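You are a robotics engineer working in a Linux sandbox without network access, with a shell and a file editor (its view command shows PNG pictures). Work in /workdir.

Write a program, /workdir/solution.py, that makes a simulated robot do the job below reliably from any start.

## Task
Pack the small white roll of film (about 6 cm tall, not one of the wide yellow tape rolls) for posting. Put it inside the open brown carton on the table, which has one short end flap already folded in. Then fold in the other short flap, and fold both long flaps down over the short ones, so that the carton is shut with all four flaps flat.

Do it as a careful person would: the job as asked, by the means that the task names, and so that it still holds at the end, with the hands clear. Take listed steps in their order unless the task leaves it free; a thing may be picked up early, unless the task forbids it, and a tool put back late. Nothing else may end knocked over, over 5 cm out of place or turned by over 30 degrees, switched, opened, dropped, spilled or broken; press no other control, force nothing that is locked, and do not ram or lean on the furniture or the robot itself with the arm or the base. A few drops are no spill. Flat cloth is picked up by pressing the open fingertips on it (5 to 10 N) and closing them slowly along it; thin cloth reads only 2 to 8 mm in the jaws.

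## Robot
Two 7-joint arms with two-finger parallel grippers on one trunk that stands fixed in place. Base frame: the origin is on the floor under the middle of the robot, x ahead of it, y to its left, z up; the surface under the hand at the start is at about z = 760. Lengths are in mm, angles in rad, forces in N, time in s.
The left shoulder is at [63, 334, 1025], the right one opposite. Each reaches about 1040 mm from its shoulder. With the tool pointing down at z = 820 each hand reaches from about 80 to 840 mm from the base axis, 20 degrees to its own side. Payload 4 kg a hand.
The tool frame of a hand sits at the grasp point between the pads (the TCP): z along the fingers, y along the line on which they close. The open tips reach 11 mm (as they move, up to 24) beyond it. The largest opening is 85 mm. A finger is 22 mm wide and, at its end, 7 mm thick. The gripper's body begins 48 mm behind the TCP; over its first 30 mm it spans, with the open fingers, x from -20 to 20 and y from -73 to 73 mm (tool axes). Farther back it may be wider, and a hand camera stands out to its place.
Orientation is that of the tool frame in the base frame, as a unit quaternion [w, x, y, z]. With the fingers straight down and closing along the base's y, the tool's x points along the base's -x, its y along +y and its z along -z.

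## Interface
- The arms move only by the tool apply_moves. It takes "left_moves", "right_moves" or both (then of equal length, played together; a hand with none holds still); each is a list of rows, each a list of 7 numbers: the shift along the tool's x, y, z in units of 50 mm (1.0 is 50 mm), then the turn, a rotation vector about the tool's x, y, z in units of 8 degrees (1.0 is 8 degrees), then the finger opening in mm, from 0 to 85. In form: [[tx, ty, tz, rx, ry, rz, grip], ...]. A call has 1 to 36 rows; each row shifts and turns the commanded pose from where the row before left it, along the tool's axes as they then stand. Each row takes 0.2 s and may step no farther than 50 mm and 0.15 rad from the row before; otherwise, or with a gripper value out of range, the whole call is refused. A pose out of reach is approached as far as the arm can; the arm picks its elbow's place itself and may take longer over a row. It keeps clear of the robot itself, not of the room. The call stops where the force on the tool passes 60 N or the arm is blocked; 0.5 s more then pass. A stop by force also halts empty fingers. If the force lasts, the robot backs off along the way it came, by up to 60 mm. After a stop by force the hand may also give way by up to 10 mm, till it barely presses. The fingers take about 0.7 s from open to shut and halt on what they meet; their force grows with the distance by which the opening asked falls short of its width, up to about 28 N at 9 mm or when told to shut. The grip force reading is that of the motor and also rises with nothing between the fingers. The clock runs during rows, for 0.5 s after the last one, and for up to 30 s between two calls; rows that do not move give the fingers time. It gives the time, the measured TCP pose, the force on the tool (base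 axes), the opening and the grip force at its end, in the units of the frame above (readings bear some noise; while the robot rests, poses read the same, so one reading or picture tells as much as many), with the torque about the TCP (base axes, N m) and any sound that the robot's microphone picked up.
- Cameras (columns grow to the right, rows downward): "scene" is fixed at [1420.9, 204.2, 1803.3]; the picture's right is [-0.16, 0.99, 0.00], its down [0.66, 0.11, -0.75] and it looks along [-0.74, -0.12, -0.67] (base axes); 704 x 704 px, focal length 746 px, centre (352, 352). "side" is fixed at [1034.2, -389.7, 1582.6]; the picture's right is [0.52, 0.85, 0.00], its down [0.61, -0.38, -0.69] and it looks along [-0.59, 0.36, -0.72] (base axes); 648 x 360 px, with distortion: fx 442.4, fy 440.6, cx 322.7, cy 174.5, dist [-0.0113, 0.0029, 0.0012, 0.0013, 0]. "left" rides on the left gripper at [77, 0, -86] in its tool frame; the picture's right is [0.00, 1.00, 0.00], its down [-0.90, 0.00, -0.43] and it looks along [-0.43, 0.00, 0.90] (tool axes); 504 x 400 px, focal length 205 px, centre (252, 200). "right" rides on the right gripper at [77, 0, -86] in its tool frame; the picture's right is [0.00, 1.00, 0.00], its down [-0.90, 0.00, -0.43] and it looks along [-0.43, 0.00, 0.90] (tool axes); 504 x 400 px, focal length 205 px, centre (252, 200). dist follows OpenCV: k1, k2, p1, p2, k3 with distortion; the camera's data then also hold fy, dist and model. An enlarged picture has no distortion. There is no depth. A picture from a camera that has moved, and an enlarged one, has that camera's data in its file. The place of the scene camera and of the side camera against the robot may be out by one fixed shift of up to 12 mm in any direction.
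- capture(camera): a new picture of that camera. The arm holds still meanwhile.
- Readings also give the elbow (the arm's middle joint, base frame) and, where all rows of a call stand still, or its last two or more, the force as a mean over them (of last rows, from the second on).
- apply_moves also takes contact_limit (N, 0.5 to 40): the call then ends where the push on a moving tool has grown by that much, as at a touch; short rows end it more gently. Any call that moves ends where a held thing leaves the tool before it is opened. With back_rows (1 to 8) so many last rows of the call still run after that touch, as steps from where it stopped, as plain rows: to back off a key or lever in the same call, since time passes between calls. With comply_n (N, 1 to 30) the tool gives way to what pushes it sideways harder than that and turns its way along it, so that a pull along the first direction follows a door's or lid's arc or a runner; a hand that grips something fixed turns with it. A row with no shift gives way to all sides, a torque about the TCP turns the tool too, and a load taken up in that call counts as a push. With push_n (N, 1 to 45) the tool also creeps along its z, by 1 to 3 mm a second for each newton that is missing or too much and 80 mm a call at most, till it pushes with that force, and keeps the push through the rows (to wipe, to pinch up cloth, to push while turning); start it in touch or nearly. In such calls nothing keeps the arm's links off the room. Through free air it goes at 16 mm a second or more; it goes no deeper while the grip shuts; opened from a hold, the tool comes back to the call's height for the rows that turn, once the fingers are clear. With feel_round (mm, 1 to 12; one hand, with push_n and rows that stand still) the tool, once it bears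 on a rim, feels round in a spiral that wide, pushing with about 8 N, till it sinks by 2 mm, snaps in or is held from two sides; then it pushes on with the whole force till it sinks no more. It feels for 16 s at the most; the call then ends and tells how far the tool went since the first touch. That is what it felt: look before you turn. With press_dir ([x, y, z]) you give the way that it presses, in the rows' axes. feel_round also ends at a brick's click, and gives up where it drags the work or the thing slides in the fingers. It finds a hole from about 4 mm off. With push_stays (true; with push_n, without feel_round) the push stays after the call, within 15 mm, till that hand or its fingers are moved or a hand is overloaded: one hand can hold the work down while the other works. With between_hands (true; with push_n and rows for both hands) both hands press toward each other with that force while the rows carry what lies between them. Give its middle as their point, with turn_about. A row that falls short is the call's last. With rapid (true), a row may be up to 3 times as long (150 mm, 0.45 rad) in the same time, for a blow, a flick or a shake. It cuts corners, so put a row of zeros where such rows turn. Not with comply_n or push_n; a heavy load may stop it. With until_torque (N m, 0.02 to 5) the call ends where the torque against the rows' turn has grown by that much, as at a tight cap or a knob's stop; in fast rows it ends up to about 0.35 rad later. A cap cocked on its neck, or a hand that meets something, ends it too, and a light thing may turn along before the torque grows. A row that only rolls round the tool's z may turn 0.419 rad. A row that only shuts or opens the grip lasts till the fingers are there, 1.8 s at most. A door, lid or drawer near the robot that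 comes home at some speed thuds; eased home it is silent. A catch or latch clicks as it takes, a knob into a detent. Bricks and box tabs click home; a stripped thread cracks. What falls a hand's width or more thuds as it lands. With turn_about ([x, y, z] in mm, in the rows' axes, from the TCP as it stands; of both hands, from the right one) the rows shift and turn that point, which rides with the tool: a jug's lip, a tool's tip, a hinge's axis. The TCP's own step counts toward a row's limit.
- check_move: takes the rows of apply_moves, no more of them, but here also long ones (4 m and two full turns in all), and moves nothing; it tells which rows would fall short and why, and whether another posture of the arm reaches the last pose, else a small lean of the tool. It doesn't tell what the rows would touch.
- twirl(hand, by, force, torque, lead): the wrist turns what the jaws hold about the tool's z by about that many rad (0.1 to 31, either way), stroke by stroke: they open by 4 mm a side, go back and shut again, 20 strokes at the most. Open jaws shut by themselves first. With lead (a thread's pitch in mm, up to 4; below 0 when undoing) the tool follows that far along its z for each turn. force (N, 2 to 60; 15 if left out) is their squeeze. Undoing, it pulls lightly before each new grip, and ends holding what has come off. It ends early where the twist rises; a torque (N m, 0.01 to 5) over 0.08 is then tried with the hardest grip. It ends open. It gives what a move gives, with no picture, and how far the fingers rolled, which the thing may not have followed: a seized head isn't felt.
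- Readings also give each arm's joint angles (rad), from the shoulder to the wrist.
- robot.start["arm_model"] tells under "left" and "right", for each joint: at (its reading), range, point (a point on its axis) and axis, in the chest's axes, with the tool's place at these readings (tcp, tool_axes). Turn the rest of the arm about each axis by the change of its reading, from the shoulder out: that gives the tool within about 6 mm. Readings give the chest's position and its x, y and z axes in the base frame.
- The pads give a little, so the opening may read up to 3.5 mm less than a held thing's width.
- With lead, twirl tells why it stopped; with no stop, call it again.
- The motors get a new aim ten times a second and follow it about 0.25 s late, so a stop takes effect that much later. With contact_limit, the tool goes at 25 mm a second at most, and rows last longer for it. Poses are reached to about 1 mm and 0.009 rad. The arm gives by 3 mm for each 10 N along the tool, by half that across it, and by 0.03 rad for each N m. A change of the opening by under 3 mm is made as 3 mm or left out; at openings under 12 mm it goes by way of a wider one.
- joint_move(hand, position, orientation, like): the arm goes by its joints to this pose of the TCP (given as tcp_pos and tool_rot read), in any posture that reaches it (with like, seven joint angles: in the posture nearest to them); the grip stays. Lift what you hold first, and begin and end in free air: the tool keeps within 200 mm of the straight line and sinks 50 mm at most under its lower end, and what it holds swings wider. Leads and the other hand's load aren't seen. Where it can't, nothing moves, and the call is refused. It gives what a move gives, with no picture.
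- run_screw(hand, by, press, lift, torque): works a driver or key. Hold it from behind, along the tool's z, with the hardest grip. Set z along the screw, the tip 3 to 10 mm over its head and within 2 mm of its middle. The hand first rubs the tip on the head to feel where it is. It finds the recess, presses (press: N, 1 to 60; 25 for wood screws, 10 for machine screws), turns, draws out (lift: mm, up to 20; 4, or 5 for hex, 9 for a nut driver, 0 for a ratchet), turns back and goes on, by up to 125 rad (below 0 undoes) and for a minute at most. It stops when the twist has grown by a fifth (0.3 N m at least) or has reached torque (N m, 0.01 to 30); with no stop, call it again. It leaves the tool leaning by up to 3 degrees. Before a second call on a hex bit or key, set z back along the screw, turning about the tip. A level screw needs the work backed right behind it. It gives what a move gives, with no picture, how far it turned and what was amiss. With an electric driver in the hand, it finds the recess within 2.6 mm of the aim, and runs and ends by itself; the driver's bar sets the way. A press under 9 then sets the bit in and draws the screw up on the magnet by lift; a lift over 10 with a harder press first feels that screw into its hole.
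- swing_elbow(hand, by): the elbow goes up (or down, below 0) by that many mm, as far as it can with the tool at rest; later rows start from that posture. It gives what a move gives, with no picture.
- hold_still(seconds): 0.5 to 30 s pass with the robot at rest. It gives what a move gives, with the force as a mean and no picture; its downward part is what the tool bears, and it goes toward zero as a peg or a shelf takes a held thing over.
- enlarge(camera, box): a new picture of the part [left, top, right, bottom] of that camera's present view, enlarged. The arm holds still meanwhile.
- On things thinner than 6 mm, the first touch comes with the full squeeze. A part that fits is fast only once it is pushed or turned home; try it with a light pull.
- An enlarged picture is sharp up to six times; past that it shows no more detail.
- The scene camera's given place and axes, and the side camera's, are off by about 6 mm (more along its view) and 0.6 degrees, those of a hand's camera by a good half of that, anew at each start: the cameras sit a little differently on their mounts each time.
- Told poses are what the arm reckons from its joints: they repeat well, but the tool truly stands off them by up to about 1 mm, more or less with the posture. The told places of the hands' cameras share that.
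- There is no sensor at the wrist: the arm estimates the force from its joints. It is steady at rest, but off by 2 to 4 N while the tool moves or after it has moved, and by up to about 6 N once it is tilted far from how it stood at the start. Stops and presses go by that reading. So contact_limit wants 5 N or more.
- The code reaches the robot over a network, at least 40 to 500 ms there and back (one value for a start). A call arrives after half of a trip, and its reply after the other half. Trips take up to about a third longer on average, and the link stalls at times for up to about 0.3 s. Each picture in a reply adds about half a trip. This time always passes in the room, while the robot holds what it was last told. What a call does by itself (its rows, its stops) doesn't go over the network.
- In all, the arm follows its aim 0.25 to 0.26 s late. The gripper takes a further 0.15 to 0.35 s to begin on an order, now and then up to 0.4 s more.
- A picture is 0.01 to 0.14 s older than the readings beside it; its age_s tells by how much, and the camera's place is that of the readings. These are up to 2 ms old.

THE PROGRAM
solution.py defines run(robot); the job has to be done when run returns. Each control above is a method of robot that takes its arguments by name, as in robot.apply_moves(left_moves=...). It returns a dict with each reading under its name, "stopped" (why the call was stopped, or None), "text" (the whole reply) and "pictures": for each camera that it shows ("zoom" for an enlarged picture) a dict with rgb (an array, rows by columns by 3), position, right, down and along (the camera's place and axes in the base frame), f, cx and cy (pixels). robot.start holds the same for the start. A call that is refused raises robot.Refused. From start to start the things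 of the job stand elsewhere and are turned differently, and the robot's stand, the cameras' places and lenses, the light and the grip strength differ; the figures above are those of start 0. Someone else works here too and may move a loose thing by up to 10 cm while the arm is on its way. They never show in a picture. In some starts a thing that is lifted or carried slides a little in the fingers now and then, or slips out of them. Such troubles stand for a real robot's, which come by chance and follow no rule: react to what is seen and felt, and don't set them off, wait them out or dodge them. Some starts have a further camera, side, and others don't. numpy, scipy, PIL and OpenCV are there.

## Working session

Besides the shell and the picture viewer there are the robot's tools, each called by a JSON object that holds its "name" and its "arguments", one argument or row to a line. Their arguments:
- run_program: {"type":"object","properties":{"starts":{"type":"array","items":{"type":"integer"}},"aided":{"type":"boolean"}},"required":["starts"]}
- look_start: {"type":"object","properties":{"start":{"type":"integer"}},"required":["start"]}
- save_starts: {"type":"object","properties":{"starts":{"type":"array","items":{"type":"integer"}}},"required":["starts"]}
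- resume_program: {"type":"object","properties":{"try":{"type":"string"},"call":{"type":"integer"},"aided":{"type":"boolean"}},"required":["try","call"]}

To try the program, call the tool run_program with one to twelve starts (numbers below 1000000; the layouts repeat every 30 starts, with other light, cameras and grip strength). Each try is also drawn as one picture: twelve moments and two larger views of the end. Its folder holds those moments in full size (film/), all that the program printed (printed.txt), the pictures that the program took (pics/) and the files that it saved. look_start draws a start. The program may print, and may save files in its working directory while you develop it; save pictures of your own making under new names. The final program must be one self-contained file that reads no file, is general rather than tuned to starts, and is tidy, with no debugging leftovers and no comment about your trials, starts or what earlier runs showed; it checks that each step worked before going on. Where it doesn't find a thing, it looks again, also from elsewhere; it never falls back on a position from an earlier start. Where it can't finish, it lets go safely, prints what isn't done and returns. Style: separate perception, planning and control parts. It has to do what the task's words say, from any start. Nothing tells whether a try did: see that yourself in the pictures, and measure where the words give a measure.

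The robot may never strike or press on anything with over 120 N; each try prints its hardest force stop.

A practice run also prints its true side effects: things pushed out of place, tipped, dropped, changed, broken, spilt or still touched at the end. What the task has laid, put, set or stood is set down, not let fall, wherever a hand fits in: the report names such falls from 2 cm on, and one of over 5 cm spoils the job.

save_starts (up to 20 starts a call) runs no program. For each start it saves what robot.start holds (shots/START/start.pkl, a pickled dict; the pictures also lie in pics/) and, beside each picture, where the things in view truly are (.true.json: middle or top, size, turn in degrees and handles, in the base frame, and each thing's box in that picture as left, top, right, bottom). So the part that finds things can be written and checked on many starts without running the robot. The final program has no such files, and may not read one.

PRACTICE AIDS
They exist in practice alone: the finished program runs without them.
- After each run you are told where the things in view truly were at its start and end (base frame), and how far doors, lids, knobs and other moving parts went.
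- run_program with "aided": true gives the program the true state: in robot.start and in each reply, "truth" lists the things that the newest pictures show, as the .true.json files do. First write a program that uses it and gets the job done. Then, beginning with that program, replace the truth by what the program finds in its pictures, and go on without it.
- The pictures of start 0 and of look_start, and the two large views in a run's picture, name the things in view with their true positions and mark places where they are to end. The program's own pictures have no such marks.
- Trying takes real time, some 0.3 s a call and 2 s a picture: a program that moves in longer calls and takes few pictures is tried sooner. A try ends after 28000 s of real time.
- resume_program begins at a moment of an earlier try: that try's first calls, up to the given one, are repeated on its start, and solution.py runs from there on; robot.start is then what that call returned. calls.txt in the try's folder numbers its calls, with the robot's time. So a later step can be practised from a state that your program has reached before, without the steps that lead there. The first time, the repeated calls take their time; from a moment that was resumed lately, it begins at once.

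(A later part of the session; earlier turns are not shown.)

View /workdir/runs/030_start137/film.png

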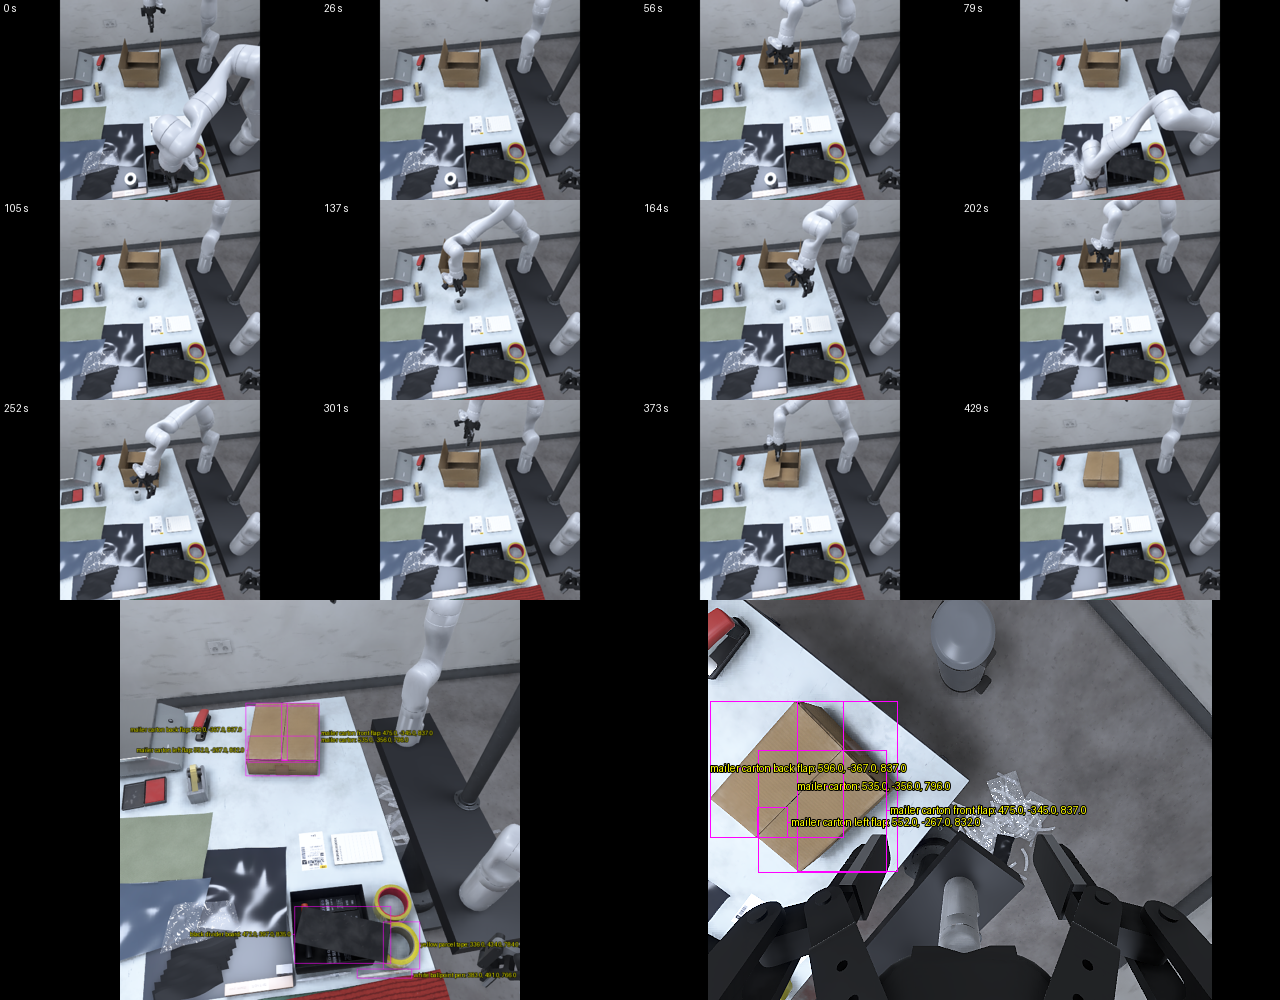

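View /workdir/runs/030_start134/film.png

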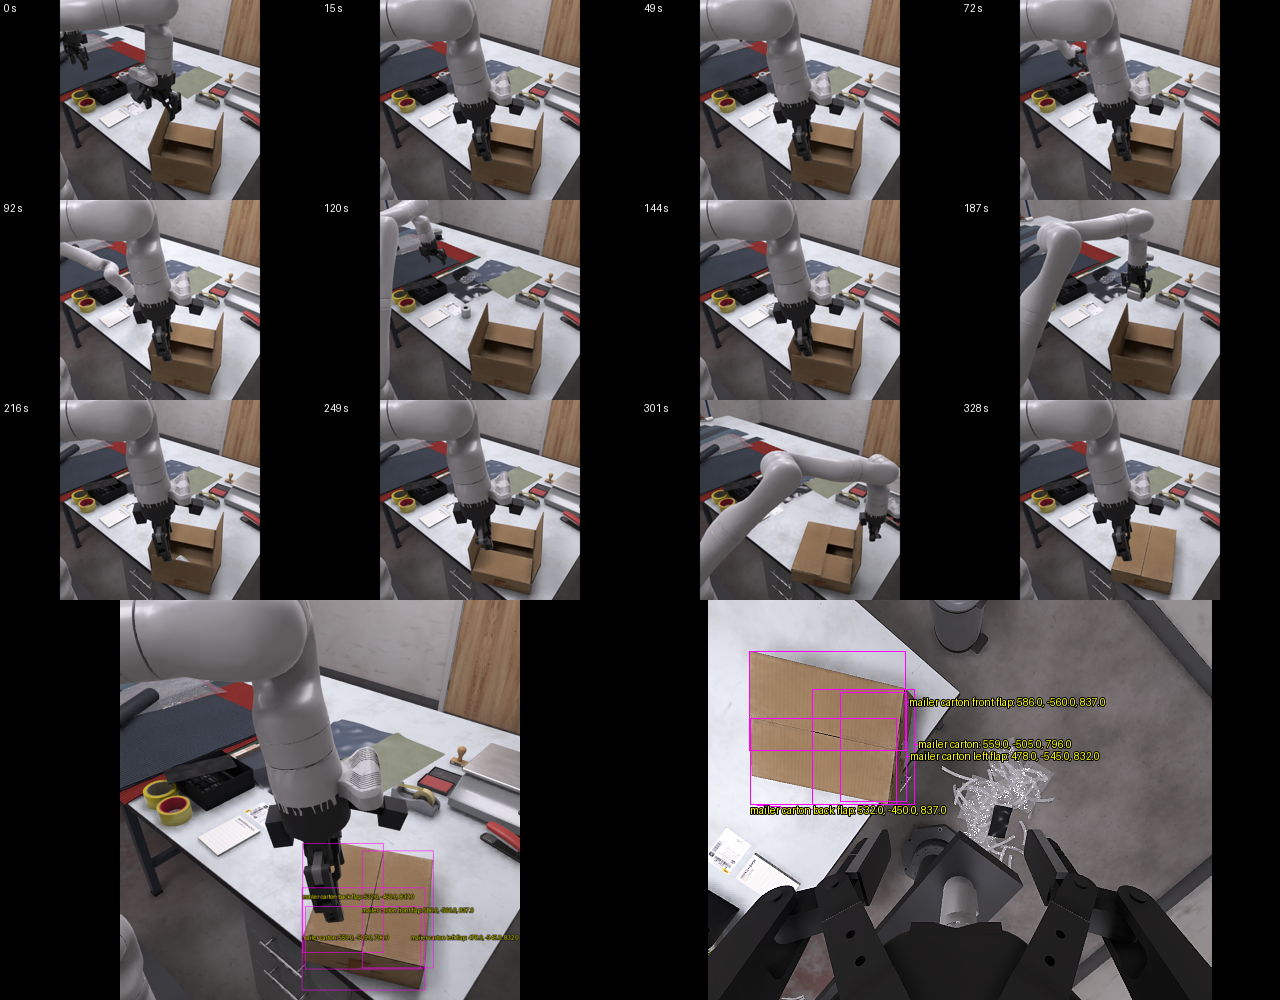

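{"name": "run_program", "arguments": {
  "starts": [140,141,142,143,144,145,146,147,148,149]
}}

```text
start 140: the program ran to its end; ended at 286 s after 126 calls; force stops 0; side effects: none; picture: runs/031_start140/film.png
truly, at the start (base frame, mm): white film roll middle [778.0, 215.0, 792.0], turned -90.0 degrees; mailer carton middle [490.0, -364.0, 796.0], turned 114.0 degrees; mailer carton left flap middle [554.0, -510.0, 893.0], turned to 7.0 degrees (shut -90.0, open 60.0); mailer carton front flap middle [607.0, -313.0, 897.0], turned to 6.0 degrees (shut -90.0, open 60.0); mailer carton back flap middle [374.0, -415.0, 898.0], turned to 4.0 degrees (shut -90.0, open 60.0); dispatch pad middle [470.0, -70.0, 764.0], turned -94.0 degrees; shipping label middle [605.0, -85.0, 761.0], its own corners [[564.0, -148.0, 761.0], [640.0, -152.0, 761.0], [646.0, -22.0, 761.0], [570.0, -18.0, 761.0]], 100% lying open; mailer carton right flap middle [453.0, -281.0, 832.0], turned to -90.0 degrees (shut -90.0, open 60.0); mat grip pack middle [563.0, 101.0, 776.0], turned -93.0 degrees; black divider board middle [572.0, 197.0, 835.0], turned -112.0 degrees; mat grip pack middle [561.0, 146.0, 776.0], turned -93.0 degrees; amber parcel tape middle [418.0, 129.0, 782.0], turned -90.0 degrees; mat grip pack middle [569.0, 145.0, 768.0], turned -93.0 degrees; black grip box middle [597.0, 167.0, 797.0], turned -93.0 degrees; orange crayon marker middle [659.0, 156.0, 774.0], turned 177.0 degrees; mat grip pack middle [571.0, 190.0, 776.0], turned -93.0 degrees
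truly, at the end (base frame, mm): white film roll middle [490.0, -429.0, 797.0], turned -167.0 degrees; mailer carton middle [490.0, -364.0, 796.0], turned 114.0 degrees; mailer carton left flap middle [527.0, -447.0, 832.0], turned to -90.0 degrees (shut -90.0, open 60.0); mailer carton front flap middle [546.0, -339.0, 837.0], turned to -90.0 degrees (shut -90.0, open 60.0); mailer carton back flap middle [434.0, -389.0, 837.0], turned to -90.0 degrees (shut -90.0, open 60.0)
truly, parts that move: mailer carton left flap turns from -90 (shut) to 60 (open) degrees: 7 at the start, -90 to 7 on the way, -90 at the end; mailer carton front flap turns from -90 (shut) to 60 (open) degrees: 6 at the start, -90 to 6.1 on the way, -90 at the end; mailer carton back flap turns from -90 (shut) to 60 (open) degrees: 4 at the start, -90 to 4 on the way, -90 at the end; mailer carton right flap turns from -90 (shut) to 60 (open) degrees: -90 at the start, -90 to -90 on the way, -90 at the end; stapler arm turns from 0 (shut) to 9 (open) degrees: -0 at the start, -0 to -0 on the way, -0 at the end
The roll is packed and the carton is shut.

start 141: the program ran to its end; ended at 311 s after 139 calls; force stops 0; side effects: none; picture: runs/031_start141/film.png
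truly, at the start (base frame, mm): white film roll middle [828.0, 315.0, 792.0], turned -90.0 degrees; mailer carton middle [567.0, -462.0, 796.0], turned -20.0 degrees; mailer carton left flap middle [417.0, -408.0, 893.0], turned to 7.0 degrees (shut -90.0, open 60.0); mailer carton front flap middle [523.0, -583.0, 897.0], turned to 6.0 degrees (shut -90.0, open 60.0); mailer carton back flap middle [610.0, -343.0, 898.0], turned to 4.0 degrees (shut -90.0, open 60.0); dispatch pad middle [520.0, 30.0, 764.0], turned -94.0 degrees; amber parcel tape middle [468.0, 229.0, 782.0], turned -90.0 degrees; shipping label middle [655.0, 15.0, 761.0], its own corners [[614.0, -48.0, 761.0], [690.0, -52.0, 761.0], [696.0, 78.0, 761.0], [620.0, 82.0, 761.0]], 100% lying open; mat grip pack middle [613.0, 201.0, 776.0], turned -93.0 degrees
truly, at the end (base frame, mm): white film roll middle [511.0, -445.0, 797.0], turned -168.0 degrees; mailer carton middle [567.0, -462.0, 796.0], turned -20.0 degrees; mailer carton left flap middle [482.0, -431.0, 832.0], turned to -90.0 degrees (shut -90.0, open 60.0); mailer carton front flap middle [546.0, -520.0, 837.0], turned to -90.0 degrees (shut -90.0, open 60.0); mailer carton back flap middle [588.0, -404.0, 837.0], turned to -90.0 degrees (shut -90.0, open 60.0)
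truly, parts that move: mailer carton left flap turns from -90 (shut) to 60 (open) degrees: 7 at the start, -90 to 7 on the way, -90 at the end; mailer carton front flap turns from -90 (shut) to 60 (open) degrees: 6 at the start, -90 to 6.1 on the way, -90 at the end; mailer carton back flap turns from -90 (shut) to 60 (open) degrees: 4 at the start, -90 to 4 on the way, -90 at the end; mailer carton right flap turns from -90 (shut) to 60 (open) degrees: -90 at the start, -90 to -90 on the way, -90 at the end
The roll was not gripped where it had been seen; looking for it again.
The roll is packed and the carton is shut.

start 142: the program ran to its end; ended at 320 s after 125 calls; force stops 0; side effects: none; picture: runs/031_start142/film.png
truly, at the start (base frame, mm): white film roll middle [805.0, 257.0, 792.0], turned -93.0 degrees; mailer carton middle [498.0, -329.0, 796.0], turned -70.0 degrees; mailer carton left flap middle [443.0, -179.0, 893.0], turned to 7.0 degrees (shut -90.0, open 60.0); mailer carton front flap middle [377.0, -373.0, 897.0], turned to 6.0 degrees (shut -90.0, open 60.0); mailer carton back flap middle [616.0, -286.0, 898.0], turned to 4.0 degrees (shut -90.0, open 60.0); dispatch pad middle [470.0, -20.0, 764.0], turned -94.0 degrees; shipping label middle [605.0, -35.0, 761.0], its own corners [[564.0, -98.0, 761.0], [640.0, -102.0, 761.0], [646.0, 28.0, 761.0], [570.0, 32.0, 761.0]], 100% lying open; mat grip pack middle [563.0, 151.0, 776.0], turned -93.0 degrees; mat grip pack middle [559.0, 151.0, 768.0], turned -93.0 degrees; black divider board middle [572.0, 247.0, 835.0], turned -112.0 degrees; mat grip pack middle [561.0, 196.0, 776.0], turned -93.0 degrees; amber parcel tape middle [418.0, 179.0, 782.0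], turned -90.0 degrees; mat grip pack middle [569.0, 195.0, 768.0], turned -93.0 degrees; black grip box middle [597.0, 217.0, 797.0], turned -93.0 degrees; orange crayon marker middle [659.0, 206.0, 774.0], turned 177.0 degrees; mat grip pack middle [571.0, 240.0, 776.0], turned -93.0 degrees
truly, at the end (base frame, mm): white film roll middle [475.0, -276.0, 797.0], turned 128.0 degrees; mailer carton middle [498.0, -329.0, 796.0], turned -70.0 degrees; mailer carton left flap middle [467.0, -244.0, 832.0], turned to -90.0 degrees (shut -90.0, open 60.0); mailer carton front flap middle [440.0, -350.0, 837.0], turned to -90.0 degrees (shut -90.0, open 60.0); mailer carton back flap middle [556.0, -308.0, 837.0], turned to -90.0 degrees (shut -90.0, open 60.0)
truly, parts that move: mailer carton left flap turns from -90 (shut) to 60 (open) degrees: 7 at the start, -90 to 7 on the way, -90 at the end; mailer carton front flap turns from -90 (shut) to 60 (open) degrees: 6 at the start, -90 to 6.1 on the way, -90 at the end; mailer carton back flap turns from -90 (shut) to 60 (open) degrees: 4 at the start, -90 to 4 on the way, -90 at the end; mailer carton right flap turns from -90 (shut) to 60 (open) degrees: -90 at the start, -90 to -90 on the way, -90 at the end
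The roll is packed and the carton is shut.

start 143: the program ran to its end; ended at 292 s after 125 calls; force stops 0; side effects: none; picture: runs/031_start143/film.png
truly, at the start (base frame, mm): white film roll middle [828.0, 315.0, 792.0], turned -90.0 degrees; mailer carton middle [718.0, -447.0, 796.0], turned -37.0 degrees; mailer carton left flap middle [591.0, -351.0, 893.0], turned to 7.0 degrees (shut -90.0, open 60.0); mailer carton front flap middle [641.0, -550.0, 897.0], turned to 6.0 degrees (shut -90.0, open 60.0); mailer carton back flap middle [794.0, -346.0, 898.0], turned to 4.0 degrees (shut -90.0, open 60.0); yellow parcel tape middle [486.0, 334.0, 784.0], turned -90.0 degrees; white ballpoint pen middle [532.0, 391.0, 766.0], turned -93.0 degrees; black divider board middle [622.0, 297.0, 835.0], turned -111.0 degrees; amber parcel tape middle [468.0, 229.0, 782.0], turned -90.0 degrees; mat grip pack middle [619.0, 335.0, 776.0], turned -93.0 degrees; mat grip pack middle [621.0, 290.0, 776.0], turned -93.0 degrees
truly, at the end (base frame, mm): white film roll middle [672.0, -414.0, 797.0], turned -177.0 degrees; mailer carton middle [718.0, -447.0, 796.0], turned -37.0 degrees; mailer carton left flap middle [645.0, -392.0, 832.0], turned to -90.0 degrees (shut -90.0, open 60.0); mailer carton front flap middle [681.0, -496.0, 837.0], turned to -90.0 degrees (shut -90.0, open 60.0); mailer carton back flap middle [755.0, -398.0, 837.0], turned to -90.0 degrees (shut -90.0, open 60.0)
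truly, parts that move: mailer carton left flap turns from -90 (shut) to 60 (open) degrees: 7 at the start, -90 to 7 on the way, -90 at the end; mailer carton front flap turns from -90 (shut) to 60 (open) degrees: 6 at the start, -90 to 6.1 on the way, -90 at the end; mailer carton back flap turns from -90 (shut) to 60 (open) degrees: 4 at the start, -90 to 4 on the way, -90 at the end; mailer carton right flap turns from -90 (shut) to 60 (open) degrees: -90 at the start, -90 to -90 on the way, -90 at the end; stapler arm turns from 0 (shut) to 9 (open) degrees: -0 at the start, -0 to -0 on the way, -0 at the end; parcel scale tare button slides from 0 (shut) to 2 (open) mm: -0 at the start, -0 to -0 on the way, -0 at the end
The roll is packed and the carton is shut.

start 144: the program ran to its end; ended at 293 s after 126 calls; force stops 0; side effects: none; picture: runs/031_start144/film.png
truly, at the start (base frame, mm): white film roll middle [878.0, 265.0, 792.0], turned -90.0 degrees; mailer carton middle [677.0, -464.0, 796.0], turned 11.0 degrees; mailer carton left flap middle [521.0, -496.0, 893.0], turned to 7.0 degrees (shut -90.0, open 60.0); mailer carton front flap middle [702.0, -590.0, 897.0], turned to 6.0 degrees (shut -90.0, open 60.0); mailer carton back flap middle [652.0, -340.0, 898.0], turned to 4.0 degrees (shut -90.0, open 60.0); dispatch pad middle [570.0, -20.0, 764.0], turned -94.0 degrees; amber parcel tape middle [518.0, 179.0, 782.0], turned -90.0 degrees; shipping label middle [705.0, -35.0, 761.0], its own corners [[664.0, -98.0, 761.0], [740.0, -102.0, 761.0], [746.0, 28.0, 761.0], [670.0, 32.0, 761.0]], 100% lying open; mat grip pack middle [663.0, 151.0, 776.0], turned -93.0 degrees; black divider board middle [672.0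, 247.0, 835.0], turned -112.0 degrees; mat grip pack middle [661.0, 196.0, 776.0], turned -93.0 degrees; mat grip pack middle [669.0, 195.0, 768.0], turned -93.0 degrees; black grip box middle [697.0, 217.0, 797.0], turned -93.0 degrees; mat grip pack middle [671.0, 240.0, 776.0], turned -93.0 degrees; yellow parcel tape middle [536.0, 284.0, 784.0], turned -90.0 degrees; orange crayon marker middle [759.0, 206.0, 774.0], turned 177.0 degrees
truly, at the end (base frame, mm): white film roll middle [621.0, -479.0, 797.0], turned -138.0 degrees; mailer carton middle [677.0, -464.0, 796.0], turned 11.0 degrees; mailer carton left flap middle [588.0, -482.0, 832.0], turned to -90.0 degrees (shut -90.0, open 60.0); mailer carton front flap middle [690.0, -525.0, 837.0], turned to -90.0 degrees (shut -90.0, open 60.0); mailer carton back flap middle [665.0, -404.0, 837.0], turned to -90.0 degrees (shut -90.0, open 60.0)
truly, parts that move: mailer carton left flap turns from -90 (shut) to 60 (open) degrees: 7 at the start, -90 to 7 on the way, -90 at the end; mailer carton front flap turns from -90 (shut) to 60 (open) degrees: 6 at the start, -90 to 6.1 on the way, -90 at the end; mailer carton back flap turns from -90 (shut) to 60 (open) degrees: 4 at the start, -90 to 4 on the way, -90 at the end; mailer carton right flap turns from -90 (shut) to 60 (open) degrees: -90 at the start, -90 to -90 on the way, -90 at the end; stapler arm turns from 0 (shut) to 9 (open) degrees: -0 at the start, -0 to -0 on the way, -0 at the end
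The roll is packed and the carton is shut.

start 145: the program ran to its end; ended at 317 s after 127 calls; force stops 0; side effects: none; picture: runs/031_start145/film.png
truly, at the start (base frame, mm): white film roll middle [778.0, 315.0, 792.0], turned -90.0 degrees; mailer carton middle [650.0, -279.0, 796.0], turned -65.0 degrees; mailer carton left flap middle [584.0, -134.0, 893.0], turned to 7.0 degrees (shut -90.0, open 60.0); mailer carton front flap middle [533.0, -333.0, 897.0], turned to 6.0 degrees (shut -90.0, open 60.0); mailer carton back flap middle [765.0, -227.0, 898.0], turned to 4.0 degrees (shut -90.0, open 60.0); dispatch pad middle [470.0, 30.0, 764.0], turned -94.0 degrees; shipping label middle [605.0, 15.0, 761.0], its own corners [[564.0, -48.0, 761.0], [640.0, -52.0, 761.0], [646.0, 78.0, 761.0], [570.0, 82.0, 761.0]], 100% lying open; mat grip pack middle [563.0, 201.0, 776.0], turned -93.0 degrees; mat grip pack middle [559.0, 201.0, 768.0], turned -93.0 degrees; black divider board middle [572.0, 297.0, 835.0], turned -112.0 degrees; mat grip pack middle [561.0, 246.0, 776.0], turned -93.0 degrees; amber parcel tape middle [418.0, 229.0, 782.0], turned -90.0 degrees; mat grip pack middle [569.0, 245.0, 768.0], turned -93.0 degrees; black grip box middle [597.0, 267.0, 797.0], turned -93.0 degrees; orange crayon marker middle [659.0, 256.0, 774.0], turned 177.0 degrees; mat grip pack middle [571.0, 290.0, 776.0], turned -93.0 degrees
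truly, at the end (base frame, mm): white film roll middle [621.0, -230.0, 797.0], turned 129.0 degrees; mailer carton middle [650.0, -279.0, 796.0], turned -65.0 degrees; mailer carton left flap middle [612.0, -196.0, 832.0], turned to -90.0 degrees (shut -90.0, open 60.0); mailer carton front flap middle [594.0, -305.0, 837.0], turned to -90.0 degrees (shut -90.0, open 60.0); mailer carton back flap middle [706.0, -253.0, 837.0], turned to -90.0 degrees (shut -90.0, open 60.0)
truly, parts that move: mailer carton left flap turns from -90 (shut) to 60 (open) degrees: 7 at the start, -90 to 7 on the way, -90 at the end; mailer carton front flap turns from -90 (shut) to 60 (open) degrees: 6 at the start, -90 to 6.1 on the way, -90 at the end; mailer carton back flap turns from -90 (shut) to 60 (open) degrees: 4 at the start, -90 to 4 on the way, -90 at the end; mailer carton right flap turns from -90 (shut) to 60 (open) degrees: -90 at the start, -90 to -90 on the way, -90 at the end; stapler arm turns from 0 (shut) to 9 (open) degrees: -0 at the start, -0 to -0 on the way, -0 at the end
The roll is packed and the carton is shut.

start 146: the program ran to its end; ended at 337 s after 125 calls; force stops 0; side effects: none; picture: runs/031_start146/film.png
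truly, at the start (base frame, mm): white film roll middle [828.0, 265.0, 792.0], turned -90.0 degrees; mailer carton middle [575.0, -351.0, 796.0], turned 172.0 degrees; mailer carton left flap middle [733.0, -374.0, 893.0], turned to 7.0 degrees (shut -90.0, open 60.0); mailer carton front flap middle [593.0, -224.0, 897.0], turned to 6.0 degrees (shut -90.0, open 60.0); mailer carton back flap middle [557.0, -476.0, 898.0], turned to 4.0 degrees (shut -90.0, open 60.0); mailer carton right flap middle [485.0, -338.0, 832.0], turned to -90.0 degrees (shut -90.0, open 60.0); dispatch pad middle [520.0, -20.0, 764.0], turned -94.0 degrees; amber parcel tape middle [468.0, 179.0, 782.0], turned -90.0 degrees
truly, at the end (base frame, mm): white film roll middle [608.0, -383.0, 797.0], turned -134.0 degrees; mailer carton middle [575.0, -351.0, 796.0], turned 172.0 degrees; mailer carton left flap middle [665.0, -364.0, 832.0], turned to -90.0 degrees (shut -90.0, open 60.0); mailer carton front flap middle [584.0, -290.0, 837.0], turned to -90.0 degrees (shut -90.0, open 60.0); mailer carton back flap middle [567.0, -412.0, 837.0], turned to -90.0 degrees (shut -90.0, open 60.0)
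truly, parts that move: mailer carton left flap turns from -90 (shut) to 60 (open) degrees: 7 at the start, -90 to 7 on the way, -90 at the end; mailer carton front flap turns from -90 (shut) to 60 (open) degrees: 6 at the start, -90 to 6.1 on the way, -90 at the end; mailer carton back flap turns from -90 (shut) to 60 (open) degrees: 4 at the start, -90 to 4 on the way, -90 at the end; mailer carton right flap turns from -90 (shut) to 60 (open) degrees: -90 at the start, -90 to -90 on the way, -90 at the end; stapler arm turns from 0 (shut) to 9 (open) degrees: -0 at the start, -0 to -0 on the way, -0 at the end; parcel scale tare button slides from 0 (shut) to 2 (open) mm: -0 at the start, -0 to -0 on the way, -0 at the end
The roll is packed and the carton is shut.

start 147: the program ran to its end; ended at 284 s after 125 calls; force stops 0; side effects: none; picture: runs/031_start147/film.png
truly, at the start (base frame, mm): white film roll middle [848.0, 246.0, 792.0], turned -179.0 degrees; mailer carton middle [587.0, -461.0, 796.0], turned 138.0 degrees; mailer carton left flap middle [706.0, -567.0, 893.0], turned to 7.0 degrees (shut -90.0, open 60.0); mailer carton front flap middle [673.0, -365.0, 897.0], turned to 6.0 degrees (shut -90.0, open 60.0); mailer carton back flap middle [503.0, -555.0, 898.0], turned to 4.0 degrees (shut -90.0, open 60.0); mailer carton right flap middle [519.0, -400.0, 832.0], turned to -90.0 degrees (shut -90.0, open 60.0); dispatch pad middle [520.0, -20.0, 764.0], turned -94.0 degrees; amber parcel tape middle [468.0, 179.0, 782.0], turned -90.0 degrees
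truly, at the end (base frame, mm): white film roll middle [595.0, -505.0, 797.0], turned 90.0 degrees; mailer carton middle [587.0, -461.0, 796.0], turned 138.0 degrees; mailer carton left flap middle [655.0, -522.0, 832.0], turned to -90.0 degrees (shut -90.0, open 60.0); mailer carton front flap middle [628.0, -415.0, 837.0], turned to -90.0 degrees (shut -90.0, open 60.0); mailer carton back flap middle [546.0, -507.0, 837.0], turned to -90.0 degrees (shut -90.0, open 60.0)
truly, parts that move: mailer carton left flap turns from -90 (shut) to 60 (open) degrees: 7 at the start, -90 to 7 on the way, -90 at the end; mailer carton front flap turns from -90 (shut) to 60 (open) degrees: 6 at the start, -90 to 6.1 on the way, -90 at the end; mailer carton back flap turns from -90 (shut) to 60 (open) degrees: 4 at the start, -90 to 4 on the way, -90 at the end; mailer carton right flap turns from -90 (shut) to 60 (open) degrees: -90 at the start, -90 to -90 on the way, -90 at the end; stapler arm turns from 0 (shut) to 9 (open) degrees: -0 at the start, -0 to -0 on the way, -0 at the end; parcel scale tare button slides from 0 (shut) to 2 (open) mm: -0 at the start, -0 to -0 on the way, -0 at the end
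The roll is packed and the carton is shut.

start 148: the program ran to its end; ended at 313 s after 139 calls; force stops 0; side effects: none; picture: runs/031_start148/film.png
truly, at the start (base frame, mm): white film roll middle [778.0, 315.0, 792.0], turned -90.0 degrees; mailer carton middle [635.0, -366.0, 796.0], turned -128.0 degrees; mailer carton left flap middle [733.0, -240.0, 893.0], turned to 7.0 degrees (shut -90.0, open 60.0); mailer carton front flap middle [534.0, -287.0, 897.0], turned to 6.0 degrees (shut -90.0, open 60.0); mailer carton back flap middle [734.0, -444.0, 898.0], turned to 4.0 degrees (shut -90.0, open 60.0); dispatch pad middle [470.0, 30.0, 764.0], turned -94.0 degrees; mailer carton right flap middle [579.0, -438.0, 832.0], turned to -90.0 degrees (shut -90.0, open 60.0); shipping label middle [605.0, 15.0, 761.0], its own corners [[564.0, -48.0, 761.0], [640.0, -52.0, 761.0], [646.0, 78.0, 761.0], [570.0, 82.0, 761.0]], 100% lying open; mat grip pack middle [563.0, 201.0, 776.0], turned -93.0 degrees; amber parcel tape middle [418.0, 229.0, 782.0], turned -90.0 degrees
truly, at the end (base frame, mm): white film roll middle [636.0, -329.0, 797.0], turned -113.0 degrees; mailer carton middle [635.0, -366.0, 796.0], turned -128.0 degrees; mailer carton left flap middle [691.0, -294.0, 832.0], turned to -90.0 degrees (shut -90.0, open 60.0); mailer carton front flap middle [587.0, -328.0, 837.0], turned to -90.0 degrees (shut -90.0, open 60.0); mailer carton back flap middle [684.0, -404.0, 837.0], turned to -90.0 degrees (shut -90.0, open 60.0)
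truly, parts that move: mailer carton left flap turns from -90 (shut) to 60 (open) degrees: 7 at the start, -90 to 7 on the way, -90 at the end; mailer carton front flap turns from -90 (shut) to 60 (open) degrees: 6 at the start, -90 to 6.1 on the way, -90 at the end; mailer carton back flap turns from -90 (shut) to 60 (open) degrees: 4 at the start, -90 to 4 on the way, -90 at the end; mailer carton right flap turns from -90 (shut) to 60 (open) degrees: -90 at the start, -90 to -90 on the way, -90 at the end; stapler arm turns from 0 (shut) to 9 (open) degrees: -0 at the start, -0 to -0 on the way, -0 at the end; parcel scale tare button slides from 0 (shut) to 2 (open) mm: -0 at the start, -0 to -0 on the way, -0 at the end
The roll was not gripped where it had been seen; looking for it again.
The roll is packed and the carton is shut.

start 149: the program ran to its end; ended at 337 s after 125 calls; force stops 0; side effects: none; picture: runs/031_start149/film.png
truly, at the start (base frame, mm): white film roll middle [728.0, 365.0, 792.0], turned -90.0 degrees; mailer carton middle [516.0, -258.0, 796.0], turned -170.0 degrees; mailer carton left flap middle [673.0, -229.0, 893.0], turned to 7.0 degrees (shut -90.0, open 60.0); mailer carton front flap middle [493.0, -132.0, 897.0], turned to 6.0 degrees (shut -90.0, open 60.0); mailer carton back flap middle [539.0, -382.0, 898.0], turned to 4.0 degrees (shut -90.0, open 60.0); shipping label middle [555.0, 65.0, 761.0], its own corners [[514.0, 2.0, 761.0], [590.0, -2.0, 761.0], [596.0, 128.0, 761.0], [520.0, 132.0, 761.0]], 100% lying open; dispatch pad middle [420.0, 80.0, 764.0], turned -94.0 degrees; mat grip pack middle [513.0, 251.0, 776.0], turned -93.0 degrees; mailer carton right flap middle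 [426.0, -274.0, 832.0], turned to -90.0 degrees (shut -90.0, open 60.0); black divider board middle [522.0, 347.0, 835.0], turned -111.0 degrees; mat grip pack middle [511.0, 296.0, 776.0], turned -93.0 degrees; mat grip pack middle [519.0, 295.0, 768.0], turned -93.0 degrees; black grip box middle [547.0, 317.0, 797.0], turned -93.0 degrees; orange crayon marker middle [609.0, 306.0, 774.0], turned 177.0 degrees; amber parcel tape middle [368.0, 279.0, 782.0], turned -90.0 degrees; mat grip pack middle [521.0, 340.0, 776.0], turned -93.0 degrees
truly, at the end (base frame, mm): white film roll middle [548.0, -255.0, 797.0], turned -164.0 degrees; mailer carton middle [516.0, -258.0, 796.0], turned -170.0 degrees; mailer carton left flap middle [606.0, -242.0, 832.0], turned to -90.0 degrees (shut -90.0, open 60.0); mailer carton front flap middle [505.0, -197.0, 837.0], turned to -90.0 degrees (shut -90.0, open 60.0); mailer carton back flap middle [527.0, -318.0, 837.0], turned to -90.0 degrees (shut -90.0, open 60.0)
truly, parts that move: mailer carton left flap turns from -90 (shut) to 60 (open) degrees: 7 at the start, -90 to 7 on the way, -90 at the end; mailer carton front flap turns from -90 (shut) to 60 (open) degrees: 6 at the start, -90 to 6.1 on the way, -90 at the end; mailer carton back flap turns from -90 (shut) to 60 (open) degrees: 4 at the start, -90 to 4 on the way, -90 at the end; mailer carton right flap turns from -90 (shut) to 60 (open) degrees: -90 at the start, -90 to -90 on the way, -90 at the end; stapler arm turns from 0 (shut) to 9 (open) degrees: -0 at the start, -0 to -0 on the way, -0 at the end; parcel scale tare button slides from 0 (shut) to 2 (open) mm: -0 at the start, -0 to -0 on the way, -0 at the end
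The roll is packed and the carton is shut.
```

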